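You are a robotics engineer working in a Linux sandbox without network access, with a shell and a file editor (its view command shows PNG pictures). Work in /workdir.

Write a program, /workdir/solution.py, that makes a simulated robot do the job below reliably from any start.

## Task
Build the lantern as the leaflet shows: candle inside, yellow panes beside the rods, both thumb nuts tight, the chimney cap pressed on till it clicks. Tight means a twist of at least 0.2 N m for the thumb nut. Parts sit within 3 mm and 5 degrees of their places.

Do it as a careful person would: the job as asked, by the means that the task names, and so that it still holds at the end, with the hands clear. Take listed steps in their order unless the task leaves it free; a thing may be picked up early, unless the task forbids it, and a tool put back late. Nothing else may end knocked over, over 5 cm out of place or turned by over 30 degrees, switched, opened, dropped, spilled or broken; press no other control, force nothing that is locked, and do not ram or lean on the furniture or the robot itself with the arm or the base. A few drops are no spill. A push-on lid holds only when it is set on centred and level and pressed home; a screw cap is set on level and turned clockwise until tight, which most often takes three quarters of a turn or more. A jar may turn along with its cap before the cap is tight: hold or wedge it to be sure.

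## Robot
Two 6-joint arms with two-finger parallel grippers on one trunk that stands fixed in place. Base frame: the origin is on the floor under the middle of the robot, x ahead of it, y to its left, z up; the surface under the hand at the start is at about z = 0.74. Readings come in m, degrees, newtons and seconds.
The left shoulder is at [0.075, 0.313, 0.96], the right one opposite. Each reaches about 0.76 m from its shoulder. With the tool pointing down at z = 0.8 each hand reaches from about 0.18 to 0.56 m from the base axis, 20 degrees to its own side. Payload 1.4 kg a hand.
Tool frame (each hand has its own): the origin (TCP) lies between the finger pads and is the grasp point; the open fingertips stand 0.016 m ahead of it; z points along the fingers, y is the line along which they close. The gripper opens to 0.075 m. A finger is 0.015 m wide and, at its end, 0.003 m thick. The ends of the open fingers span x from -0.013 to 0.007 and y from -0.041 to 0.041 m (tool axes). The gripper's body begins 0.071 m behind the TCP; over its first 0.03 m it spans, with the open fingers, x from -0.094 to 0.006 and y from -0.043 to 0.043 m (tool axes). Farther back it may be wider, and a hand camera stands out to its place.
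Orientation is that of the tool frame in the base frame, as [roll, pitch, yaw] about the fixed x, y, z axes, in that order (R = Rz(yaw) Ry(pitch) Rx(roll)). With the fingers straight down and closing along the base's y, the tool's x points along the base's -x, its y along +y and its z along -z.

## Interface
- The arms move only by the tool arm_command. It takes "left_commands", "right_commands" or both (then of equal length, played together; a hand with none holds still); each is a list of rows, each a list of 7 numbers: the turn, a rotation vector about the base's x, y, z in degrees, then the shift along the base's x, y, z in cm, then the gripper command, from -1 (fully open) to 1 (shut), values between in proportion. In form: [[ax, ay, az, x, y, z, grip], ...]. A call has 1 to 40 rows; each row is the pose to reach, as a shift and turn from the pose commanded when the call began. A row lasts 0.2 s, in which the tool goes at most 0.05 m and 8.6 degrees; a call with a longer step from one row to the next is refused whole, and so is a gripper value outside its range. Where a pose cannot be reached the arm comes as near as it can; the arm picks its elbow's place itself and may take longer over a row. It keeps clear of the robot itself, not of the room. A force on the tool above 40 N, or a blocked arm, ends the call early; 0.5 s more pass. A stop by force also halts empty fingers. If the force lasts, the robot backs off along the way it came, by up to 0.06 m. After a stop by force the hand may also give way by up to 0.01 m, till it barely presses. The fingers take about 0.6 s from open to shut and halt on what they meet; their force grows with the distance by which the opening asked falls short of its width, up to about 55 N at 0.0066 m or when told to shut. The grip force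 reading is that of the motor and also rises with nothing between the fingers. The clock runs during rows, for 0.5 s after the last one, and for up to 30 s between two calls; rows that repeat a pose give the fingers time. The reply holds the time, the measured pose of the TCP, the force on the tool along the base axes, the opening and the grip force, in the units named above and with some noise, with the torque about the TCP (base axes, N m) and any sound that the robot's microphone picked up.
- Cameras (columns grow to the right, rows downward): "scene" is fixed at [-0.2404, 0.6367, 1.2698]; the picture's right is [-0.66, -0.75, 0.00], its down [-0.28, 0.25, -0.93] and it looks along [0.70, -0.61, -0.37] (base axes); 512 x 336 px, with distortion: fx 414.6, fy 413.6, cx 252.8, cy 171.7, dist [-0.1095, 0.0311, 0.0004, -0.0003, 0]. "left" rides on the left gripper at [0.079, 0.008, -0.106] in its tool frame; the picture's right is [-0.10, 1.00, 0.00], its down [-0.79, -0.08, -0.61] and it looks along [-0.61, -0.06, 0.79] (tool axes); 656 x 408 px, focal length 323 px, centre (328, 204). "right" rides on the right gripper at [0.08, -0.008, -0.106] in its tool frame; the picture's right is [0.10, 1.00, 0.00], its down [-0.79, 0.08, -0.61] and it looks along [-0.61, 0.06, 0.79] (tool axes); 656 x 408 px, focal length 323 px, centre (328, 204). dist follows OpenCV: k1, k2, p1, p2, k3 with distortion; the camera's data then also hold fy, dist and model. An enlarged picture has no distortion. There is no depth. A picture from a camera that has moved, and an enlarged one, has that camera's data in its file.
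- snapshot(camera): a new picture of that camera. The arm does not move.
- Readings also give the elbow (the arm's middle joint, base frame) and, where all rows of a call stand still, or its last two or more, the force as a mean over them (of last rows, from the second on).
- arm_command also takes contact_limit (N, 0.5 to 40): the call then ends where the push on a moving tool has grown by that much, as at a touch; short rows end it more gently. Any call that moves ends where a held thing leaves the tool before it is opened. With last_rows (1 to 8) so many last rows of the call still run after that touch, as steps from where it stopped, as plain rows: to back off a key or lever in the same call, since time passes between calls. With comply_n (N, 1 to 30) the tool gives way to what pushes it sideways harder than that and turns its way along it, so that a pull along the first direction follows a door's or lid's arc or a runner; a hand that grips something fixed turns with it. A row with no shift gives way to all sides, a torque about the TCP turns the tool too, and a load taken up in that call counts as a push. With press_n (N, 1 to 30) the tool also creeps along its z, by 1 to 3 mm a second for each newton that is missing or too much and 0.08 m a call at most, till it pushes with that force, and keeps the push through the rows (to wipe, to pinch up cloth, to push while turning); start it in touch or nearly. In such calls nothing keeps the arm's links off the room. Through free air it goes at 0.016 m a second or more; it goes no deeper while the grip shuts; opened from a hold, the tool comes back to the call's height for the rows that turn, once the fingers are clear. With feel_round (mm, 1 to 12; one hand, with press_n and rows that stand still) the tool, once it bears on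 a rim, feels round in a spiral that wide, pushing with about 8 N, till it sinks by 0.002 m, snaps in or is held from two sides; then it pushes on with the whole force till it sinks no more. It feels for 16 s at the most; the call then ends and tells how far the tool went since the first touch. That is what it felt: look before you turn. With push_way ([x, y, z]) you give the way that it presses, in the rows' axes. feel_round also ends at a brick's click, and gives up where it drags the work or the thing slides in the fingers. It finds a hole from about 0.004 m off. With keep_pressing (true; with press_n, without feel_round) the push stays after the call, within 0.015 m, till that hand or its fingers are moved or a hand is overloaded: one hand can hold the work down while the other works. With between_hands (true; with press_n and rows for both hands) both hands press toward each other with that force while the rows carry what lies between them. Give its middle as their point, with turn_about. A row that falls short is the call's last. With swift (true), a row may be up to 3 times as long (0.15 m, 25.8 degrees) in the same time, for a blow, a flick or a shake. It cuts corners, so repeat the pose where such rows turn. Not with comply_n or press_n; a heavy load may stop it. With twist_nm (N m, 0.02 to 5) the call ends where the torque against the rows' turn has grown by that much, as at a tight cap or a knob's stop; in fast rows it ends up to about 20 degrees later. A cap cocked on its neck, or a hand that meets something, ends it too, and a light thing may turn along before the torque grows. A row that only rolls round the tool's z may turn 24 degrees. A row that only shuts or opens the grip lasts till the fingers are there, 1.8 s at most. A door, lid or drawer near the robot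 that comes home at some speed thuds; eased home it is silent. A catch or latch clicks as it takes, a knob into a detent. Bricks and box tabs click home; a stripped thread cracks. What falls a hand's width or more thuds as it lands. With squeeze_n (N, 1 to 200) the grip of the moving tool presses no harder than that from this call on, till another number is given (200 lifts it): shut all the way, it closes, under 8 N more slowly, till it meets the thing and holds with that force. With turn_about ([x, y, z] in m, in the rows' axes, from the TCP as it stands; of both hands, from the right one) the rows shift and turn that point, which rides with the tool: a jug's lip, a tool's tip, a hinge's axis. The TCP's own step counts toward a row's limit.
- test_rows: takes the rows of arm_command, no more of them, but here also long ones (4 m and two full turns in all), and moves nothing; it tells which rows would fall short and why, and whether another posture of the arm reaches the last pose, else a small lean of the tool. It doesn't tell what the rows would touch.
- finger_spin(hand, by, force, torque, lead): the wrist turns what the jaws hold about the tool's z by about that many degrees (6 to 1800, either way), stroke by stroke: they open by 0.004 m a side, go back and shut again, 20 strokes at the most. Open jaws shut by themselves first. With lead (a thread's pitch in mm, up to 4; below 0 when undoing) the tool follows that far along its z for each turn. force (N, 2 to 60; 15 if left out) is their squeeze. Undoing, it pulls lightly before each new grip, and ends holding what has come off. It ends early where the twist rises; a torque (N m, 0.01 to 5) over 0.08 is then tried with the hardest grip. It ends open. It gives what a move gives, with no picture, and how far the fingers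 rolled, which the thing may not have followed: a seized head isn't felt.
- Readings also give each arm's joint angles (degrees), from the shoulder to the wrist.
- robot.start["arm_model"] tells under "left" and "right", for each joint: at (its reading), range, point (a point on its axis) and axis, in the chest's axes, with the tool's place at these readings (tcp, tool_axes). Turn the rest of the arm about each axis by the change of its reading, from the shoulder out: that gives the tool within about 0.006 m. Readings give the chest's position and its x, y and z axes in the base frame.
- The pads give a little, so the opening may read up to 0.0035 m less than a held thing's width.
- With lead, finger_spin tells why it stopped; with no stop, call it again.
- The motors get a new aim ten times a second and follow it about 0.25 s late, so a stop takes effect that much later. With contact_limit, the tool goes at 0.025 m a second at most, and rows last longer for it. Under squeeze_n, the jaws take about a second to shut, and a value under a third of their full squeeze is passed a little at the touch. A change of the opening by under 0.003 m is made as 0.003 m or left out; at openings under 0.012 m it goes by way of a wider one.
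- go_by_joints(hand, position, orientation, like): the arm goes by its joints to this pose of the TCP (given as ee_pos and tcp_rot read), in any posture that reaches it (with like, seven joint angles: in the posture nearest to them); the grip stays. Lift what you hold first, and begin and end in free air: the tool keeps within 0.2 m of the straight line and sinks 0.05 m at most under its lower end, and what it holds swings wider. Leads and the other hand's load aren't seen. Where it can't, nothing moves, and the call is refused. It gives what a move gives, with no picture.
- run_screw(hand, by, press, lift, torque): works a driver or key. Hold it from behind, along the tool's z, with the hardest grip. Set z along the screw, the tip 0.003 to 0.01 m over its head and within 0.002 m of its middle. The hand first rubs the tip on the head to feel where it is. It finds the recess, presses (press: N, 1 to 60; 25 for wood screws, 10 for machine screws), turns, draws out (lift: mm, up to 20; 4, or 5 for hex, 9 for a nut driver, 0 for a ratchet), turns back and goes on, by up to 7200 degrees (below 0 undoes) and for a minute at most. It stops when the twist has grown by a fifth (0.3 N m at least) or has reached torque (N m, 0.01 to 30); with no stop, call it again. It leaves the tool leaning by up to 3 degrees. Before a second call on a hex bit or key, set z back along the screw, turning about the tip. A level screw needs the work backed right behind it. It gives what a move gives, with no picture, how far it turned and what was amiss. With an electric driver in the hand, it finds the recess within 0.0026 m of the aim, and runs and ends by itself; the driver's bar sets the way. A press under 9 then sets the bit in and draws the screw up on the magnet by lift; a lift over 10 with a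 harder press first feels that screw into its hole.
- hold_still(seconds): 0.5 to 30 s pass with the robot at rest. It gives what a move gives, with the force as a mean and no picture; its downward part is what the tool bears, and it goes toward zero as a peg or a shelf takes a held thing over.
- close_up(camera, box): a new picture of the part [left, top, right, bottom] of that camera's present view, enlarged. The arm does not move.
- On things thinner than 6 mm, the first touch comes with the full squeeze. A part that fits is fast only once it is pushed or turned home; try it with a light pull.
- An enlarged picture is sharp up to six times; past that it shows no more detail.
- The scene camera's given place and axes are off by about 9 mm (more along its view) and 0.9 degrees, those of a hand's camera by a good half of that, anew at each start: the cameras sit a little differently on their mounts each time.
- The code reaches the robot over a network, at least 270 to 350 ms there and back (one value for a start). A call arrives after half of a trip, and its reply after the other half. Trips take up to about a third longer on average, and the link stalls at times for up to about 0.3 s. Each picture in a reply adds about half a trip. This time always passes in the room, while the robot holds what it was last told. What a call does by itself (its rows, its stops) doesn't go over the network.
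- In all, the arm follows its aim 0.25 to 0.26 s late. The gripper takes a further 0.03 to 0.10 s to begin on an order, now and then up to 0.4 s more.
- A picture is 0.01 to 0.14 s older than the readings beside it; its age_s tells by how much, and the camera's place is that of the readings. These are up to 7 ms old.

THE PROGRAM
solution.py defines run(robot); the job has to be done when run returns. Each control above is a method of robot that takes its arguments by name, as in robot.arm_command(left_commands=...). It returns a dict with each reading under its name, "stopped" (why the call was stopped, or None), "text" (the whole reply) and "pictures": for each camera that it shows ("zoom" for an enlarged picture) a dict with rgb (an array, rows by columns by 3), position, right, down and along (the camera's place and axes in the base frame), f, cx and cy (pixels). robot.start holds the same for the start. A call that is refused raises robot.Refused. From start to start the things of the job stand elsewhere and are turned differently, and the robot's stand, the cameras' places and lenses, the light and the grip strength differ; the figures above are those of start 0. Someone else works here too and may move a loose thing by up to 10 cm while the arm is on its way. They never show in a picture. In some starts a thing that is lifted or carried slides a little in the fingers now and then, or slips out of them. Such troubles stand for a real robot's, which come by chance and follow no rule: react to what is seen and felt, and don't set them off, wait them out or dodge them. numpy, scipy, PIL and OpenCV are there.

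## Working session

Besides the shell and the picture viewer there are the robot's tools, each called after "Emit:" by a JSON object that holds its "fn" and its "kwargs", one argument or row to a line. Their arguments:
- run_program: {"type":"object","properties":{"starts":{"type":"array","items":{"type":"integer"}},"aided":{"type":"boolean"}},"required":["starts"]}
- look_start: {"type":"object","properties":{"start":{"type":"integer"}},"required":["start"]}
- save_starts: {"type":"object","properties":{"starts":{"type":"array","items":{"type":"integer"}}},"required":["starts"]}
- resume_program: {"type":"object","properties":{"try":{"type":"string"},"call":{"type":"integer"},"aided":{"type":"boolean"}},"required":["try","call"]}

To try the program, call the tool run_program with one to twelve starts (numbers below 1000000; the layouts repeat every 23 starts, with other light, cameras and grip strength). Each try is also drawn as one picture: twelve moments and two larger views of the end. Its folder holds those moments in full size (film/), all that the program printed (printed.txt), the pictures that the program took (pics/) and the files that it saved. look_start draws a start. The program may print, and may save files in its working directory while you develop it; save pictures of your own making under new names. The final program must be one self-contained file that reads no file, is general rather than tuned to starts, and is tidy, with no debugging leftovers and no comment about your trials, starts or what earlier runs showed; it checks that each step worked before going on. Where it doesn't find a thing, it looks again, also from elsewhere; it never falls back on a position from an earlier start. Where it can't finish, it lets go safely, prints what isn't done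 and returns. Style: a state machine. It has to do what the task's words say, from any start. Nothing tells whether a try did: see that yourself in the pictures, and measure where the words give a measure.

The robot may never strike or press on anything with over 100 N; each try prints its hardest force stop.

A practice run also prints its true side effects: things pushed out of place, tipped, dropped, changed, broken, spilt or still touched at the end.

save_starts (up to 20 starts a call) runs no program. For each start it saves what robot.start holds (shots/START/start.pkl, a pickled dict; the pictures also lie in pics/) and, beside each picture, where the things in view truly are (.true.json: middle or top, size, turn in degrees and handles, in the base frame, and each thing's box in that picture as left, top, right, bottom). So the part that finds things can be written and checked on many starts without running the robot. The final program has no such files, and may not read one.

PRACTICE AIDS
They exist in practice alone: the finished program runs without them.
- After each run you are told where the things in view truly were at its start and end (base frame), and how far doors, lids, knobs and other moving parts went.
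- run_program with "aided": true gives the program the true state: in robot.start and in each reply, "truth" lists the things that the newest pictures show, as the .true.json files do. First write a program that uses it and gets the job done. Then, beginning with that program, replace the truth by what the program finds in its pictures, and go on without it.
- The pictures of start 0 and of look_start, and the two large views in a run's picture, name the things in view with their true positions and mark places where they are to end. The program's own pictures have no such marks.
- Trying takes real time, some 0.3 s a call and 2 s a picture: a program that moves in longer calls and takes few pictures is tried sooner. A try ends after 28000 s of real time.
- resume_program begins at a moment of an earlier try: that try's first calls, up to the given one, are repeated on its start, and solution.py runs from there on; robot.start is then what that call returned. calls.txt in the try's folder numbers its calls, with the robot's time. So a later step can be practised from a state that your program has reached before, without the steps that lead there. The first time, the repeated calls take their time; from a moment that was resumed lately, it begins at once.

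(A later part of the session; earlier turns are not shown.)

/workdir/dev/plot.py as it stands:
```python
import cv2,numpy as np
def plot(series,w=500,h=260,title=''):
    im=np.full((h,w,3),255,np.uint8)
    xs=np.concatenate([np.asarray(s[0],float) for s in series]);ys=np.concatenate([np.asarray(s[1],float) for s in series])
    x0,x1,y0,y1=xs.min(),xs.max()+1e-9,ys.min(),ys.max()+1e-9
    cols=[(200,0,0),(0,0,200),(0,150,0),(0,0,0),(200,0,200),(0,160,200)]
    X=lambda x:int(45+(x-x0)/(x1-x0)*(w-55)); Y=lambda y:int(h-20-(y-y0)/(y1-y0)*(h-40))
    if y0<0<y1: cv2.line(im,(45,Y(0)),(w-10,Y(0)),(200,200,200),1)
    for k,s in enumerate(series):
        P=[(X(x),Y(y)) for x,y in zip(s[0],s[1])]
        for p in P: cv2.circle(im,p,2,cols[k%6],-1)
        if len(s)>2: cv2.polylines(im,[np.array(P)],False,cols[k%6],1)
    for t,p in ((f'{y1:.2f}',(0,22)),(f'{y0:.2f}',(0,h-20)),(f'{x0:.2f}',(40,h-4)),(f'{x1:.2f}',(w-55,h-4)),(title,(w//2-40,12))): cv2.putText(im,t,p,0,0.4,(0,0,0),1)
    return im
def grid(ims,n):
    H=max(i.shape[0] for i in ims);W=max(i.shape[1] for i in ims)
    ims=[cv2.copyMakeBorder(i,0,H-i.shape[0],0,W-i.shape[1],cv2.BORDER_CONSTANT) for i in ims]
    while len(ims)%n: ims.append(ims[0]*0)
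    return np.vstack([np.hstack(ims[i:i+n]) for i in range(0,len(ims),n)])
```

```bash
cd /workdir; cat src/60_workplace.py; cat src/70_handling.py
```

```text
# ---------------------------------------------------------------- the workplace

# Ways to look at something: heading, steepness, distance, and the camera's roll and pan.
VIEWS = np.array(list(itertools.product(
    range(-120, 121, 15), range(22, 90, 8), (0.8, 1, 1.2, 1.45, 1.75), range(-70, 71, 35), (-22, 0, 22))))
PARKED = {hand: pose((0.29, root[1], 1.04), tool_axes(0, 20)) for hand, root in ROOTS.items()}


class Thing:
    """A part or a fixture; it rides on its parent, which may be another thing or an arm."""

    def __init__(self, kind, T, parent=None):
        self.kind, self.shape = kind, kind.shape
        self.parent, self.local, self.slot = parent, T, None
        self.fitted = self.lost = False
        self.fast = self.shape not in FASTENERS

    @property
    def pose(self):
        return self.local if self.parent is None else self.parent.pose @ self.local

    @property
    def centre(self):
        return apply(self.pose, self.shape.middle)

    def put(self, T, parent=None):
        self.local, self.parent = T if parent is None else inverse(parent.pose) @ T, parent


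class Workplace:
    """The two arms and the things that are known to be around them; plans moves between them."""

    MARGIN, LIMBS_APART = 22 * MM, 140 * MM
    CLEAR_SIGHT = 20.0

    def __init__(self, robot):
        self.robot = robot
        self.calibration = Calibration({
            hand: inverse(read_tool(robot.start, hand)) @ read_camera(robot.start["pictures"][hand])
            for hand in ROOTS})
        self.left, self.right = self.arms = [Arm(robot, hand, self.calibration) for hand in ROOTS]
        self.things, self.setbacks, self.chance = [], 0, np.random.default_rng(0)

    def other(self, arm):
        return self.right if arm is self.left else self.left

    def named(self, name):
        return [thing for thing in self.things if thing.kind.name == name]

    @property
    def base(self):
        return self.named("base")[0]

    @property
    def rack(self):
        return self.named("rack")[0]

    def group(self, thing):
        """A thing with all that rides on it."""
        return [other for other in self.things if thing in (other, other.parent)]

    def whole(self, thing):
        """What a thing stands in, or else the thing itself."""
        return thing.parent if thing.parent in self.things else thing

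    def obstacles(self, *ignored):
        return [Blocker(PLATFORM, np.eye(4), 10 * MM), Blocker(TRUNK, np.eye(4), 0),
                *(Blocker(thing.shape, thing.pose, 0) for thing in self.things if thing not in ignored)]

    def other_hand(self, arm):
        other = self.other(arm)
        return Blocker(other.shape, other.pose, 30 * MM)

    def gap(self, bodies, T, obstacles, limit=MARGIN):
        """How far bodies (shape and pose on the tool) stay from everything, the tool being at T."""
        gap = limit
        for shape, local in bodies:
            place = T @ local
            gap = min(gap, apply(place, shape.corners)[:, 2].min() - TABLE)
            for other in obstacles:
                reach = max(gap, 1 * MM) + other.margin
                gap = min(gap, gap_between(shape, place, other.shape, other.pose, reach) - other.margin)
        return gap

    def elbow_room(self, arm, q, beside):
        """How far an arm at the angles q stays from itself, and from the other arm at the angles beside."""
        apart = cdist(limbs(arm.hand, q), limbs(self.other(arm).hand, beside)).min() - self.LIMBS_APART
        return min(apart, fold_room(arm.hand, q))

    @staticmethod
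    def bodies(arm, sag=0.0):
        """The hand and what it holds, the latter also as it would hang after sliding down by sag."""
        held = [(arm.held.shape, arm.held.local @ pose(-Z * drop)) for drop in {0, sag}] if arm.held else []
        return [(arm.shape, np.eye(4)), *held]

    def route(self, arm, goal, sag=0.0):
        """Joint angles that take the tool to the goal, clear of everything; None if no way is found."""
        bodies, obstacles = self.bodies(arm, sag), [*self.obstacles(arm.held), self.other_hand(arm)]
        first, last, ends = arm.goal, arm.joints(goal), [arm.aimed, goal]

        def clearance(q, T):
            return min(self.gap(bodies, T, obstacles), self.elbow_room(arm, q, self.other(arm).q))

        end_gaps = [clearance(q, T) - 3 * MM for q, T in zip((first, last), ends)]
        if end_gaps[1] < -3 * MM:
            return None
        lowest = min(T[2, 3] for T in ends) - 5 * MM
        farthest = max(0.72, *(T[0, 3] + 10 * MM for T in ends))

        def free(q):
            T = self.calibration.tool(arm.hand, q)
            needed = min(self.MARGIN, *(gap + 0.15 * length(origin(T) - origin(end))
                                        for gap, end in zip(end_gaps, ends)))
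            return T[2, 3] > lowest and T[0, 3] < farthest and clearance(q, T) > needed - 0.1 * MM

        stops = [arm.joints(rise(T, height)) for T in ends for height in (0.02, 0.04, 0.07, 0.1, 0.15)]
        stops += [first + share * (last - first) + self.chance.normal((0, -0.5, -0.3, 0, 0, 0)) * size
                  for share, size in itertools.product((0, 0.5, 1), np.geomspace(4, 30, 40))]
        return shortest_way(np.vstack([first, last, np.clip(stops, JOINT_LOW + 2, JOINT_HIGH - 2)]), free)

    def travel(self, arm, T, exact=False, ask_way=True, sag=0.0):
        if not exact and near(arm.aimed, T, 5 * MM, 2):
            return
        path = self.route(arm, T, sag)
        if path is None and ask_way:
            self.park(self.other(arm))
            path = self.route(arm, T, sag)
        if path is None:
            raise Trouble(f"no free way for the {arm.hand} arm")
        if exact:
            arm.settle(path)
        else:
            arm.play(path)

    def park(self, arm):
        self.travel(arm, PARKED[arm.hand], ask_way=False)

    def vantage(self, arm, subject, points, distance, elevation, azimuth=None, tried=(), beside=None):
        """A pose of the tool from which its camera shows the points, unlike the views tried and
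        clear of the other hand, parked or at the poses beside. After setbacks the choice varies."""
        target, mount = points.mean(0), self.calibration.mount(arm.hand)
        if azimuth is None:
            azimuth = heading(target - ROOTS[arm.hand])
        turned_by, steep, stretch, roll, pan = VIEWS.T
        sights = np.array([toward(*angles) for angles in zip(azimuth + turned_by, -steep)])
        costs = np.square([turned_by / 35, (steep - elevation) / 16, np.log(stretch) / 0.3, roll / 45, pan / 16]).sum(0)
        costs += sum(8 * np.exp((sights @ old - 1) / 0.06) for old in tried)
        costs += self.chance.random(len(VIEWS)) * min(2 * self.setbacks, 6)
        other = self.other(arm)
        beside = beside or [PARKED[other.hand]]
        bodies, postures = self.bodies(arm), [other.joints(T) for T in beside]
        obstacles = [*self.obstacles(arm.held), *(Blocker(other.shape, T, 15 * MM) for T in beside)]
        blockers = [*self.blockers(arm, subject)[1:], *(Blocker(other.shape, T, 0) for T in beside[:1])]
        foreground = np.array([(target[0] - 0.07, target[1], TABLE)])
        best, least = None, math.inf
        for k in np.argsort(costs):
            if costs[k] >= least:
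                break
            sight, eye = sights[k], target - sights[k] * distance * stretch[k]
            R = turn(sight * roll[k]) @ tool_axes(heading(sight), 90 - steep[k] - self.CLEAR_SIGHT)
            R = R @ turn(mount[:3, 1] * pan[k])
            T = pose(eye - R @ origin(mount), R)
            q = arm.joints(T)
            room = min([0.03, *(self.elbow_room(arm, q, posture) for posture in postures)]) if joint_room(q) > 5 else 0
            if room > 0.015:
                room = self.gap(bodies, T, obstacles, room)
            if room > 0.015:
                cost = (costs[k] + 300 * (0.03 - room) + 12 * hidden(eye, points, blockers).mean()
                        + 6 * PLATFORM.hides(eye, foreground, 0)[0])
                if cost < least:
                    best, least = T, cost
                    self.view_cost = cost, VIEWS[k]  #DBG
        if best is None:
            raise Trouble(f"no place for the {arm.hand} arm to look from")
        return best

    def blockers(self, arm, subject):
        """What may hide the subject's things from an arm's camera."""
        other = self.other(arm)
        return [Blocker(other.shape, other.pose, 6 * MM), Blocker(PLATFORM, np.eye(4), 8 * MM),
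                *(Blocker(thing.shape, thing.pose, 1 * MM) for thing in self.things
                  if thing not in subject and thing.shape is not BOARD)]

    def look(self, arm, points=None, most=4.0):
        """A picture from the arm's camera, enlarged as far as the points stay in it."""
        if points is None:
            data = self.robot.snapshot(camera=arm.hand)["pictures"][arm.hand]
        else:
            box = zoom_box(arm.lens, arm.camera, points, most)
            data = self.robot.close_up(camera=arm.hand, box=box)["pictures"]["zoom"]
        picture = Picture(data, arm.camera)
        picture.mask_out(hand_shape(arm.opening), arm.pose, picture.f / 60)
        picture.tag = (arm.hand, self.robot.calls, arm.q)  #DBG
        return picture


def shortest_way(stops, free):
    """The shortest way from the first of these joint angles to the second, by way of any others."""
    strides = (stops[:, None] - stops) / JOINT_STRIDE
    costs, counts = np.linalg.norm(strides, axis=2) + 1, np.abs(strides).max(2).astype(int) + 1

    @lru_cache(maxsize=None)
    def passable(a, b):
        steps = np.linspace(stops[a], stops[b], 2 * counts[a, b] + 1)[1:-1]
        return all(free(steps[k]) for k in np.argsort((np.arange(len(steps)) * 0.618 + 0.5) % 1))

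    for stop in range(2, len(stops)):
        if not passable(0, 1) and not free(stops[stop]):
            costs[stop] = costs[:, stop] = np.inf
    for _ in range(500):
        onward, legs = dijkstra(costs, indices=1, return_predecessors=True)[1], []
        if onward[0] < 0:
            break
        while not legs or legs[-1][1] != 1:
            start = legs[-1][1] if legs else 0
            legs.append((start, onward[start]))
        blocked = next((leg for leg in legs if not passable(*leg)), None)
        if blocked is None:
            return [q for a, b in legs for q in np.linspace(stops[a], stops[b], counts[a, b] + 1)][1:]
        costs[blocked] = costs[blocked[::-1]] = np.inf
    return None


def zoom_box(lens, place, points, most):
    size, seen = lens.size, apply(inverse(place), points)
    pixels = seen[:, :2] / np.maximum(seen[:, 2:], 0.02) * lens.f + lens.centre
    low, high = np.clip(pixels.min(0) - 14, 0, size), np.clip(pixels.max(0) + 14, 0, size)
    half = size / 2 * np.clip(((high - low) / size).max(), 1 / most, 0.98)
    middle = np.clip((low + high) / 2, half, size - half)
    return [float(v) for v in (*(middle - half), *(middle + half))]
# ---------------------------------------------------------------- handling things

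LIFT = 35 * MM
BODY_PLAY = 0.08  # room kept between the hand and the table, for each metre behind the grasp point
TILTS = (0, *(sign * tilt for tilt in (10, 20, 30, 45, 52, 60, 75, 90, 120, 135) for sign in (1, -1)))
BITE = 8 * MM  # about how far ahead of the grasp point the pads bear

# grip: the tool's pose in the thing's frame; end: the pose that the thing is taken to, if any.
Plan = namedtuple("Plan", "arm grip end")


def grips(kind, tilts, lowers=(0,)):
    """The ways to hold a thing, at its usual point or so much lower, best first: a cost, and the
    grips that its symmetry makes alike."""
    period, found = kind.spin or kind.sides, []
    sides = range(0, 360 if any(kind.hold[:2]) else period, kind.sides)
    for tilt, shallower, side, lower in itertools.product(tilts, range(0, 16 - kind.depth, 4)[:3], sides, lowers):
        R = tool_axes(side, tilt)
        G = pose((kind.hold - R[:, 2] * (kind.depth + shallower) - Z * lower) * MM, R)
        alike = [pose(R=turn(Z * spin)) @ G for spin in range(0, 360, period)]
        found.append(((tilt / 25) ** 2 + shallower, alike))
    return sorted(found, key=lambda entry: entry[0])


def rim_grips():
    """The ways to take a pane by its rim, each with a cost for how far it has to tip to lie flat in the fingers."""
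    places = [vec(i, 0, k) for i, k in itertools.product(np.linspace(-1, 1, 7), repeat=2) if 1 in (abs(i), abs(k))]
    for place, way, slant, side in itertools.product(places, range(0, 360, 15), range(-40, 41, 10), (0, 180)):
        R = turn(Y * way) @ turn(X * slant) @ turn(Z * side)
        if R[:, 2] @ unit(np.trunc(place)) < -0.45:
            yield (slant / 15) ** 2, pose(PANE.middle + place * (PANE.extent - 8 * MM) - R[:, 2] * BITE, R)


def wide_for(kind):
    """The opening with which the fingers go round a thing."""
    return min(Arm.OPEN, (kind.width + 22) * MM)


def narrow_for(kind):
    """The opening with which the fingers leave a thing."""
    return (kind.width + 12) * MM


def sag_room(arm, T):
    """How much higher than at T the tool is kept, as far as the arm reaches, for a long thing
    that may have slid down in the fingers."""
    heights = range(26, 0, -2) if arm.held.shape in (POST, PANE) else ()
    return next((height * MM for height in heights if arm.room(rise(T, height * MM)) > 2), 0)


def backed(T, kind):
    """The tool's pose T, drawn back till the fingers are clear of a thing."""
    top = kind.shape.corners[:, 2].max() - kind.hold[2] * MM
    return T @ pose(-Z * max(45 * MM, top + 28 * MM))


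class Handler(Finder):
    """Takes hold of things, carries them and slides them over the table."""

    def strain(self, arm, kind, T, opening, obstacles, lift=0.0):
        """How awkward it is to hold something with the tool at T and to lift it from there;
        infinite if the arm or the room does not allow it."""
        poses, room, gap, other = [T, backed(T, kind), rise(T, lift)], math.inf, 12 * MM, self.other(arm)
        for P in poses:
            room = min(room, arm.room(P))
            if room < 3:
                return math.inf
        if self.elbow_room(arm, arm.joints(T), other.joints(PARKED[other.hand])) < 0:
            return math.inf
        hand = hand_shape(opening, True)
        play = BODY_PLAY * np.maximum(-hand.corners[:, 2], 0)
        gap = min(gap, (apply(T, hand.corners)[:, 2] - play).min() - TABLE)
        for P in poses:
            gap = self.gap([(hand, np.eye(4))], P, obstacles, gap)
            if gap < 1.1 * MM:
                return math.inf
        return 16 / room + 10 * MM / gap + (arm.joints(T)[5] / 90) ** 2

    def plan(self, thing, targets, arms, tilts=TILTS, lift=LIFT, lowers=(0,)):
        """The best way to take a thing in one grip to the first target that allows it, or None.
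        After setbacks the choice varies."""
        kind, here, best, least = thing.kind, self.obstacles(), None, math.inf
        ways = list(itertools.product(grips(kind, tilts, lowers), arms))

        @lru_cache(maxsize=None)
        def taking(way):
            (_, alike), arm = ways[way]
            return [self.strain(arm, kind, thing.pose @ G, wide_for(kind), here, LIFT)
                    + self.chance.random() * min(self.setbacks, 2) for G in alike]

        for target in targets:
            there = [*self.obstacles(thing), Blocker(thing.shape, target, 0)]
            for way, ((cost, alike), arm) in enumerate(ways):
                if cost + 2 < least and cost + min(taking(way)) < least:
                    first = taking(way)
                    last = [self.strain(arm, kind, target @ G, narrow_for(kind), there, lift) for G in alike]
                    if cost + min(first) + min(last) < least:
                        grip, least = alike[np.argmin(first)], cost + min(first) + min(last)
                        best = Plan(arm, grip, target @ alike[np.argmin(last)] @ inverse(grip))
            if best:
                break
        return best

    def plan_rim(self, pane):
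        """The best way to take a fallen pane by some free stretch of its rim, or None."""
        obstacles, best, least = self.obstacles(), None, math.inf
        for (cost, G), arm in itertools.product(rim_grips(), (self.right, self.left)):
            cost += (arm is self.left) + self.chance.random() * min(self.setbacks, 2)
            if cost < least and (pane.pose @ G)[2, 2] < 0.1:
                cost += self.strain(arm, pane.kind, pane.pose @ G, wide_for(pane.kind), obstacles, 2 * LIFT)
                if cost < least:
                    best, least = Plan(arm, G, None), cost
        say("plan_rim", least, *((best.arm.hand, pane.pose @ best.grip, "slant", angle_between(best.grip[:3, 2], Y) - 90) if best else ()))  #DBG
        return best

    def sweeps(self, thing, way):
        """The things that one would brush by sliding a thing through these poses."""
        return [other for other in self.things if other not in self.group(thing) and any(
            gap_between(thing.shape, T, other.shape, other.pose, 15 * MM) < 15 * MM for T in way)]

    def plan_slide(self, thing, way, arms):
        """The best plans, one for each arm, to slide a thing through the poses; None if there are none."""
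        kind, group, choices = thing.kind, self.group(thing), []
        stages = [(T, [*self.obstacles(*group), *(Blocker(part.shape, T @ inverse(thing.pose) @ part.pose, 0)
                                                  for part in group)])
                  for T in (way[0], way[-1], way[len(way) // 2])]
        for arm in arms:
            choices.append([])
            for cost, alike in grips(kind, (0, 10, 20, 30, 40, 50)):
                G = min(alike, key=lambda G: length(origin(way[-1] @ G) - ROOTS[arm.hand]))
                for T, obstacles in stages:
                    if cost < math.inf:
                        cost += self.strain(arm, kind, T @ G, wide_for(kind), obstacles) / 2
                if cost < math.inf:
                    choices[-1].append((cost, Plan(arm, G, way[-1])))
        hand = hand_shape(wide_for(kind), True)
        for team in sorted(itertools.product(*choices), key=lambda team: sum(cost for cost, _ in team)):
            places = [(plan.grip, backed(plan.grip, kind)) for _, plan in team]
            if len(team) == 1 or all(gap_between(hand, A, hand, B, 0.04) > 0.035
                                     for A, B in itertools.product(*places)):
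                return [plan for _, plan in team]
        return None

    def refresh(self, arm, thing, more_doubt=0):
        """Look at a thing, or at what it stands in, and put its pose right; tells if it is there."""
        whole = self.whole(thing)
        things, shape = self.frame(whole)
        picture = self.look(arm, apply(whole.pose, shape.corners), 3)
        if whole is self.base:
            return self.anchor(arm, picture)
        picture.blockers = self.blockers(arm, things)
        tilt = 2 if whole.shape is ROOF or whole.parent else 0.5
        doubt = self.doubt(arm, whole.pose, vec(3, 3, tilt) * MM, vec(tilt, tilt, 2)) + more_doubt
        fit = locate(picture, shape, whole.pose, doubt, enough=0.8)
        note(f"refresh {whole.kind.name}", [picture], shape, fit, step_between(whole.pose, fit.pose))  #DBG
        if fit.share < 0.68 or fit.count < 30:
            return False
        whole.put(fit.pose, whole.parent)
        return True

    def take_hold(self, thing, plans):
        kind = thing.kind
        for arm, grip, _ in plans:
            arm.grip = arm.grip_for(wide_for(kind))
            self.travel(arm, backed(thing.pose @ grip, kind), exact=True, ask_way=arm is plans[0].arm)
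            if not self.refresh(arm, thing):
                thing.lost = thing.shape is POST
                self.whole(thing).lost = True
                raise Trouble(f"the {kind.name} is not where it was")
        for arm, grip, _ in plans:
            T, arm.busy_with, arm.heard = thing.pose @ grip, kind, ""
            above = between(backed(T, kind), T, 0.2)
            miss = arm.settle([*arm.line(above, 10 * MM), *arm.line(T, 10 * MM, above)], Arm.GENTLY)
            say("at grasp", step_between(T, arm.pose))  #DBG
            if miss > 6 * MM:
                self.whole(thing).lost = True
                raise Trouble(f"the fingers met something on their way to the {kind.name}")
            arm.shut(kind.squeeze)
            say("shut", arm.opening, step_between(T, arm.pose))  #DBG
        if not all(plan.arm.grips(kind) for plan in plans):
            thing.lost = self.whole(thing).lost = True
            raise Trouble(f"the fingers missed the {kind.name}")

    def let_go(self, kind, *arms):
        """Take the strain off what the fingers hold, open them and draw back."""
        with suppress(Trouble):
            send({arm: [arm.aim(arm.q)] * 2 for arm in arms})
        for arm in arms:
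            arm.goal, arm.held = arm.q, None
            arm.set_fingers(narrow_for(kind))
        for arm in arms:
            arm.busy_with = None
            arm.move(backed(arm.aimed, kind), 8 * MM)

    def pick_up(self, thing, plan, lift=LIFT):
        arm, holder = plan.arm, thing.parent
        self.take_hold(thing, [plan])
        thing.put(arm.pose @ centred(thing.shape, inverse(arm.pose) @ thing.pose, inverse(plan.grip)), arm)
        arm.held = thing
        if holder is self.other(arm):
            self.let_go(thing.kind, holder)
        T = rise(arm.aimed, lift)
        arm.move(rise(T, lift and sag_room(arm, T)), 7 * MM)
        if not arm.grips(thing.kind):
            raise Trouble(f"the {thing.kind.name} slipped out of the fingers")

    def rake(self, thing):
        """Draw a lying post sideways toward an arm with its open fingers, if there is room."""
        arm, across = self.nearest_arm(thing.centre), unit(np.cross(Z, thing.pose[:3, 2]))
        across *= math.copysign(1, across @ (ROOTS[arm.hand] - thing.centre))
        start = pose(level(thing.centre - 21 * MM * across) + Z * (TABLE + 21 * MM), tool_axes(heading(-across), 35))
        others = self.obstacles(thing)
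        pull = max((turn(Z * slant) @ across * 70 * MM for slant in (0, 20, -20, 40, -40)), key=lambda pull: min(
            gap_between(POST, shifted(thing.pose, pull), other.shape, other.pose, 10 * MM) for other in others))
        end = shifted(start, pull)
        if all(self.strain(arm, thing.kind, T, Arm.OPEN, others, LIFT) < math.inf for T in (start, end)):
            arm.grip = arm.grip_for(Arm.OPEN)
            self.travel(arm, rise(start, LIFT), exact=True)
            arm.settle(arm.line(start, 8 * MM), Arm.GENTLY)
            arm.move(end, 6 * MM)
            arm.move(shifted(end, 2 * LIFT * Z - 0.4 * pull), 10 * MM)

    def slide(self, thing, way, plans):
        """Slide a thing through the poses, pulling as hard as its friction turns out to need."""
        self.take_hold(thing, plans)
        arms, force = [plan.arm for plan in plans], thing.kind.weight / len(plans)
        grips_now, thing.lost = [inverse(thing.pose) @ arm.pose for arm in arms], True
        low = Z * (0.5 * thing.kind.hold[2] * MM)
        for T in [*way[1:], *[way[-1]] * 4]:
            ends = [T @ grip for grip in grips_now]
            pulls = [level(origin(end) - origin(arm.pose)) for arm, end in zip(arms, ends)]
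            if max(map(length, pulls)) >= 5 * MM:
                send({arm: [arm.aim(arm.joints(between(arm.pose, end, share)), pull * force - Z, -low @ end[:3, :3])
                            for share in (0.25, 0.5, 0.75, 1, 1)] for arm, end, pull in zip(arms, ends, unit(pulls))})
                lags = [(origin(end) - origin(arm.pose)) @ pull for arm, end, pull in zip(arms, ends, unit(pulls))]
                force = float(np.clip(force + 90 * np.mean(lags), 0, 12))
                say("slide", T, force, *(step_between(end, arm.pose) for arm, end in zip(arms, ends)), [a.opening for a in arms])  #DBG
            T = shifted(T, level(np.mean([origin(arm.pose) - origin(end) for arm, end in zip(arms, ends)], axis=0)))
            if thing is self.base:
                self.calibration.place_base(T, 4 * MM, 3)
            else:
                thing.put(T)
        self.let_go(thing.kind, *arms)
        if not self.refresh(arms[0], thing):
            raise Trouble(f"the {thing.kind.name} did not come along")
        thing.lost = False


def centred(shape, found, planned):
    """Where a thing comes to lie in the tool's frame as the fingers shut on it."""
    point, R = apply(inverse(planned), BITE * Z), planned[:3, :3]
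    if shape is PANE:
        R = swing(R[:, 1], Y * R[1, 1]) @ R
    return pose(apply(found, point) * (1, 0, 1) - R @ point, R)


def sliding(arm):
    """The covariance that a held thing's pose gets from sliding a little between the fingers."""
    rates = frame_rates(arm.pose, arm.held.pose)
    return rates @ spread(vec(2, 0, 2) * MM, vec(0, 2, 0)) @ rates.T
```

```bash
cd /workdir; grep -n -E "red pane|TROUBLE|poised|lowered|pushed|circled" runs/071_start359/trace.txt | tail -50 | cut -c1-260; ls runs/071_start359/ck; ls runs/070_start359/pics | sed -n 1,400p | awk -F_ '$1>=280 && $1<=400' | grep png | tr '\n' ' '
```

```text
101:143 t334 lowered [ 0.4517  0.7047 18.167 ] [0.16, -1.17, -0.34, 1.06, -0.12, -0.22]
105:147 t340 poised [1.2394 1.1049 0.8825]
106:148 t343 poised [ 0.05    0.3247 -1.8436]
107:149 t345 lowered [0.3728 0.3458 8.8281] [0.09, -0.09, -0.03, 0.09, -0.05, -0.06]
111:152 t348 pushed [ 0.2934  0.1188 -0.0853] [-0.0, -0.4, -0.46, 0.77, 0.07, -0.04]
125:168 t382 poised [ 2.5545 -1.1763  3.5488]
126:169 t385 poised [ 0.1307 -0.2746 -0.6179]
127:170 t387 lowered [ 1.1486  0.3796 17.2418] [0.18, -0.79, -1.02, 1.61, -0.01, -0.01]
131:174 t394 poised [ 0.4879 -0.1251  0.6436]
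132:175 t396 lowered [-0.5551 -0.0346  6.1542] [0.01, 0.48, -0.33, 0.19, -0.1, 0.0]
136:178 t399 pushed [-0.1335 -0.1133 -0.2544] [0.03, -0.17, -0.93, 1.3, -0.06, 0.02]
150:195 t445 poised [ 0.6007 -1.974   3.3533]
151:196 t448 poised [-0.7491 -0.2486 -0.4043]
152:197 t451 poised [-1.4475  0.9245  0.0102]
153:198 t453 lowered [ 0.3096 -0.2264  6.4133] [0.0, 0.36, -0.14, -0.12, 0.07, 0.18]
157:201 t456 pushed [-1.4588 -0.6209  0.1646] [-0.06, -0.42, -0.72, 1.25, -0.24, -0.02]
182:230 t522 poised [ 1.3054 -2.6137  0.9652]
183:231 t525 poised [-0.4075  0.7917 -0.3663]
184:232 t528 poised [0.3454 0.1978 0.2739]
185:233 t531 lowered [-0.2143  0.2454  7.4102] [-0.04, 0.3, -0.25, 0.21, 0.04, 0.04]
189:236 t534 pushed [ 0.6931  0.3269 -0.0568] [0.0, -0.34, -0.86, 1.3, 0.12, -0.25]
195:241 t538/632/47 ===== fetch red pane
202:251 t565 observe red pane share 0.90 n 264 [[333.9 -27.6 912.2] yaw 75.8 lean 0.4] [ 1.39 -0.51  1.53 -0.19 -0.61 -0.13] vs truth [0.1 0.8 0.7] tilt 0 
203:252 t571 poised [-1.4458  1.0553 -0.084 ]
204:253 t574 poised [ 0.1006  0.098  -0.383 ]
205:254 t576 lowered [ 0.2664 -0.7571 96.4884] [0.05, 0.07, -0.19, 0.06, -0.18, -0.11]
208:256 t576 observe red pane share 0.89 n 256 [[334.  -30.1 860.4] yaw 76.1 lean 0.2] [ 0.53  0.08  0.43 -0.2  -0.17  0.01] vs truth [-0.1  0.8  0.9] tilt 0 
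209:257 t582 pushed [-0.0603 -0.2956  0.6451] [-0.06, -0.56, -0.46, 0.86, 0.08, 0.13]
213:262 t587 observe red pane share 0.98 n 124 [[333.6 -29.9 763. ] yaw 76.1 lean 0.0] [ 0.   -0.16 -1.04  0.05  0.    0.02] vs truth [ 0.7  1.  -0.5] tilt 0 
215:262 t587/706/50 ===== fetch red pane
222:272 t611 observe red pane share 0.88 n 267 [[238.6  -3.8 915.9] yaw 75.9 lean 0.5] [ 2.94 -0.38  1.63 -0.01 -0.65 -0.04] vs truth [0.4 1.3 1.4] tilt 0 
223:273 t616 poised [ 0.7117  0.8226 -0.4775]
224:274 t620 poised [-0.357  -0.0582  0.6664]
225:275 t622 lowered [-0.1389  0.1467 96.3745] [0.0, 0.03, -0.13, 0.14, 0.02, 0.16]
228:277 t622 observe red pane share 0.96 n 244 [[237.3  -2.4 860.2] yaw 76.2 lean 0.1] [ 3.21 -0.11 -0.7  -0.09  0.11 -0.19] vs truth [ 0.4  4.4 -0.3] tilt 0 
229:278 t627 pushed [-0.7152  2.7289  0.2808] [0.11, -0.64, -0.43, 1.43, 0.02, -0.11]
233:283 t632 observe red pane share 0.98 n 123 [[236.3  -5.7 763.5] yaw 76.1 lean 0.0] [ 0.    0.07 -0.49 -0.02 -0.02 -0.04] vs truth [ 0.4 -0.   0. ] tilt 0 
243:294 t666 poised [ 0.3994  0.9829 -0.6821]
244:295 t669 poised [-0.603  -0.2229 -0.192 ]
245:296 t672 lowered [-0.4176 -0.2404 96.0321] [-0.04, -0.02, 0.02, -0.01, -0.05, -0.01]
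249:299 t677 pushed [ 0.3405  0.2204 -0.5577] [0.04, -0.26, -0.66, 0.98, 0.02, -0.12]
263:315 t715 poised [ 0.1082  1.0658 -0.7679]
264:316 t718 poised [-0.204   0.7625 -0.3302]
265:317 t721 poised [-0.2015  0.6754  0.1133]
266:318 t723 lowered [-0.1993 -0.1827 96.6073] [-0.05, 0.06, -0.23, 0.24, 0.04, 0.13]
270:321 t729 pushed [-0.0876  0.0335 -0.2788] [0.12, -0.5, -0.47, 0.93, -0.17, -0.04]
295:350 t798 poised [-1.1219 -1.4341 -2.3953]
296:351 t801 poised [-0.3417 -0.5947  0.7675]
297:352 t803 lowered [ 0.3119 -0.2815  5.7701] [0.0, -0.17, 0.22, -0.21, -0.1, 0.09]
301:355 t808 pushed [ 0.248  -0.3294 -0.428 ] [-0.04, -0.54, -0.35, 0.57, -0.05, 0.11]
0.pkl
110.pkl
116.pkl
125.pkl
130.pkl
136.pkl
152.pkl
157.pkl
163.pkl
178.pkl
183.pkl
189.pkl
201.pkl
206.pkl
219.pkl
225.pkl
23.pkl
236.pkl
241.pkl
247.pkl
257.pkl
262.pkl
268.pkl
278.pkl
283.pkl
289.pkl
299.pkl
304.pkl
310.pkl
321.pkl
326.pkl
339.pkl
345.pkl
355.pkl
360.pkl
48.pkl
59.pkl
84.pkl
86.pkl
281_zoom.png 282_zoom.png 286_zoom.png 287_zoom.png 289_zoom.png 290_zoom.png 295_zoom.png 296_zoom.png 298_zoom.png 305_zoom.png 306_zoom.png 310_zoom.png 311_zoom.png 315_zoom.png 316_zoom.png 325_zoom.png 326_zoom.png 334_zoom.png 335_zoom.png 344_zoom.png 345_zoom.png 347_zoom.png 348_zoom.png 355_zoom.png 356_zoom.png 360_zoom.png 361_zoom.png 379_zoom.png 386_zoom.png 387_zoom.png 390_zoom.png 392_right.png 395_right.png 397_zoom.png 400_zoom.png 
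```

```bash
cd /workdir; cat dev/fp.py; cat dev/build.py; cat dev/base.py
```

```text
"""fp.py RUN ncols width N N N ... : pictures of a final-build try, upright -> tmp/a.png"""
import cv2,glob,numpy as np,sys
run,n,w=sys.argv[1],int(sys.argv[2]),int(sys.argv[3]); ims=[]
for k in sys.argv[4:]:
    im=cv2.imread(glob.glob(f'/workdir/runs/{run}/pics/{int(k):03d}_*.png')[0])[::-1,::-1]
    im=cv2.resize(im,(w,w*408//656),interpolation=cv2.INTER_AREA); cv2.putText(im,k,(3,14),0,0.5,(0,255,255),1); ims.append(im)
while len(ims)%n: ims.append(0*ims[0])
cv2.imwrite('/workdir/tmp/a.png',np.vstack([np.hstack(ims[i:i+n]) for i in range(0,len(ims),n)]))
"""build.py [final] [key=value ...]: writes /workdir/solution.py"""
import glob,sys,json,re
src=''
for f in sorted(glob.glob('/workdir/src/*.py')): src+=('\n\n' if src else '')+open(f).read().rstrip('\n')+'\n'
args=dict(a.split('=',1) if '=' in a else (a,1) for a in sys.argv[1:])
if 'final' in args:
    src=''.join(l for l in src.splitlines(True) if '#DBG' not in l)
else:
    src+=open('/workdir/dev/tail.py').read().replace("json.load(open('/workdir/dev/config.json'))",repr(args))
    src+='\n'+open('/workdir/dev/'+args.get('main','main')+'.py').read()
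compile(src,'solution.py','exec'); open('/workdir/solution.py','w').write(src); print(len(src.splitlines()),'lines')
import glob,pickle,json,sys,os,time
for _f in sorted(glob.glob('/workdir/src/*.py')): exec(compile(open(_f).read(),_f,'exec'))
sys.path.insert(0,'/workdir/dev')
from plot import plot,grid
np.set_printoptions(precision=4,suppress=True,linewidth=200)
def campose(p): return pose(p['position'],Rotation.from_matrix(np.c_[p['right'],p['down'],p['along']]).as_matrix())
def loadpic(run,k):
    f=glob.glob(f'/workdir/runs/{run}/pics/{k:03d}_*.png')[0]
    d=json.load(open(f[:-4]+'.json')); d['rgb']=cv2.imread(f)[:,:,::-1].copy(); return d
def pic(run,k,slack=.002):
    d=loadpic(run,k); return Picture(d,campose(d),slack)
def draw(pic,items,sc=1,flip=True,txt='',sp=5):
    im=cv2.resize(pic.rgb[:,:,::-1],None,fx=sc,fy=sc,interpolation=cv2.INTER_CUBIC if sc>=1 else cv2.INTER_AREA)
    cols=[(0,0,255),(255,0,255),(255,128,0),(255,255,255),(0,255,255)]
    for i,it in enumerate(items):
        shape,T=it[:2]; P,W=facing_edges(pic,shape,T,sp/min(sc,1))
        U=pic.pixels(apply(T,P))
        for u in U[pic.shows(U)]: 
            v=(u+0.5)*sc-0.5
            cv2.circle(im,(int(round(v[0]*16)),int(round(v[1]*16))),10,cols[i%5],-1,cv2.LINE_AA,4)
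    if flip: im=im[::-1,::-1].copy()
    cv2.putText(im,txt,(3,14),0,0.5,(0,255,255),1)
    return im
def show(ims,n,f='a'): cv2.imwrite(f'/workdir/tmp/{f}.png',grid(ims,n))
def bundle(make,params,views,fixed=(),reaches=(10,6,4,3,2),prior=None,psd=1.0):
    """views: list of [[(picture,key,offset)],T,blockers]; make(key,**params) (mm); fits parameters and poses"""
    names=[k for k in params if k not in fixed]; p0=dict(params)
    for reach in reaches:
        cache={}
        def shp(key,k=None,e=0):
            if (key,k,e) not in cache: cache[key,k,e]=make(key,**({**params,k:params[k]+e} if k else params))
            return cache[key,k,e]
        data=[]
        for vi,(pics,T,others) in enumerate(views):
            for pic,key in pics:
                sh=shp(key); eye=apply(inverse(T),pic.eye); sp=6*length(sh.middle-eye)/pic.f
                P,W=sh.samples(eye,sp); px,n=edge_pixels(pic,T,P,W)
                keep=pic.shows(px)&~sh.hides(eye,2*P-eye if sh.smooth else P,-0.12e-3)&(np.abs((W*unit(P-eye)).sum(1))<.985)
                for o in others:
                    bk=inverse(o.pose); keep&=~o.shape.hides(apply(bk,pic.eye),apply(bk@T,P),o.margin)
                if not keep.any(): continue
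                px,n=px[keep],n[keep]; off,_=pic.edges_near(px,n,reach)
                off=np.take_along_axis(off,np.abs(off).argmin(1)[:,None],1)[:,0]
                m=EdgeMatch.__new__(EdgeMatch); m.picture,m.points,m.normals=pic,P[keep],n
                Jp=m.rates(T); Js=[]
                for k in names:
                    for e in (1e-4,-1e-4):
                        P2,_=shp(key,k,e).samples(eye,sp)
                        if len(P2)==len(P): break
                    Js.append(((pic.pixels(apply(T,P2[keep]))-px)*n).sum(1)/e if len(P2)==len(P) else 0*off)
                ok=np.abs(off)<1e3; data.append((vi,np.c_[Jp,np.array(Js).T][ok],off[ok]))
        nv=6*len(views); x=np.zeros(nv+len(names))
        for it in range(8):
            H=np.diag(np.r_[np.tile(1/np.square(prior[1]) if prior else [1e4]*3+[0.1]*3,len(views)),[1/psd**2]*len(names)]); b=np.zeros(len(x))
            if prior: b[:nv]=np.diag(H)[:nv]*np.concatenate([step_between(v[1],t) for v,t in zip(views,prior[0])])
            R=[]
            for vi,J,r in data:
                ix=np.r_[6*vi:6*vi+6,nv:len(x)]; e=r-J@x[ix]; R.append(e)
                w=1/(1+(e/max(0.6,reach*0.25))**2)**2; H[np.ix_(ix,ix)]+=J.T@(J*w[:,None]); b[ix]+=J.T@(w*r)
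            x=np.linalg.solve(H,b)
        for vi,v in enumerate(views): v[1]=nudged(v[1],x[6*vi:6*vi+6])
        for k,d in zip(names,x[nv:]): params[k]+=d
    sd=np.sqrt(np.diag(np.linalg.inv(H)))[nv:]
    print('median resid %.2f'%np.median(np.abs(np.concatenate(R))),' '.join(f'{k}={params[k]:.2f}({s:.2f})' for k,s in zip(names,sd)))
    return params
exec(compile(open('/workdir/dev/tail.py').read().replace("json.load(open('/workdir/dev/config.json'))","{}"),'tail','exec'))
def rundir(r):
    g=sorted(glob.glob(f'/workdir/runs/{r}*')); return g[-1]
```

```bash
cd /workdir; ls runs/070_start359/pics | grep png | awk -F_ '$1>=250 && $1<=300' | tr '\n' ' '; python3 dev/fp.py 070_start359 3 560 282 286 287 289 290 295 296 298 305 306 310 311; grep -n close_up runs/070_start359/calls.txt | awk '{print $1}' | tr '\n' ' '
```

```text
250_zoom.png 258_zoom.png 259_zoom.png 264_zoom.png 265_zoom.png 270_zoom.png 271_zoom.png 273_zoom.png 281_zoom.png 282_zoom.png 286_zoom.png 287_zoom.png 289_zoom.png 290_zoom.png 295_zoom.png 296_zoom.png 298_zoom.png 7:7 9:9 11:11 13:13 16:16 18:18 20:20 22:22 32:32 34:34 36:36 38:38 40:40 42:42 46:46 48:48 50:50 61:61 63:63 88:88 90:90 92:92 105:105 107:107 114:114 115:115 118:118 119:119 123:123 124:124 126:126 133:133 134:134 139:139 140:140 145:145 146:146 148:148 155:155 156:156 161:161 162:162 167:167 168:168 170:170 179:179 180:180 184:184 185:185 189:189 190:190 195:195 196:196 198:198 209:209 211:211 218:218 219:219 223:223 224:224 229:229 230:230 232:232 239:239 240:240 244:244 245:245 247:247 248:248 252:252 253:253 255:255 262:262 263:263 266:266 267:267 271:271 272:272 280:280 281:281 289:289 290:290 298:298 299:299 301:301 302:302 308:308 309:309 313:313 314:314 330:330 337:337 338:338 341:341 347:347 350:350 351:351 356:356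 357:357 362:362 363:363 365:365 367:367 390:390 392:392 399:399 400:400 404:404 405:405 410:410 411:411 413:413 420:420 421:421 424:424 425:425 430:430 431:431 433:433 444:444 446:446 453:453 454:454 459:459 460:460 465:465 466:466 468:468 475:475 476:476 479:479 480:480 569:569 572:572 573:573 574:574 577:577 579:579 581:581 588:588 589:589 594:594 595:595 694:694 697:697 698:698 699:699 701:701 703:703 705:705 712:712 713:713 716:716 717:717 735:735 738:738 739:739 740:740 742:742 744:744 
```

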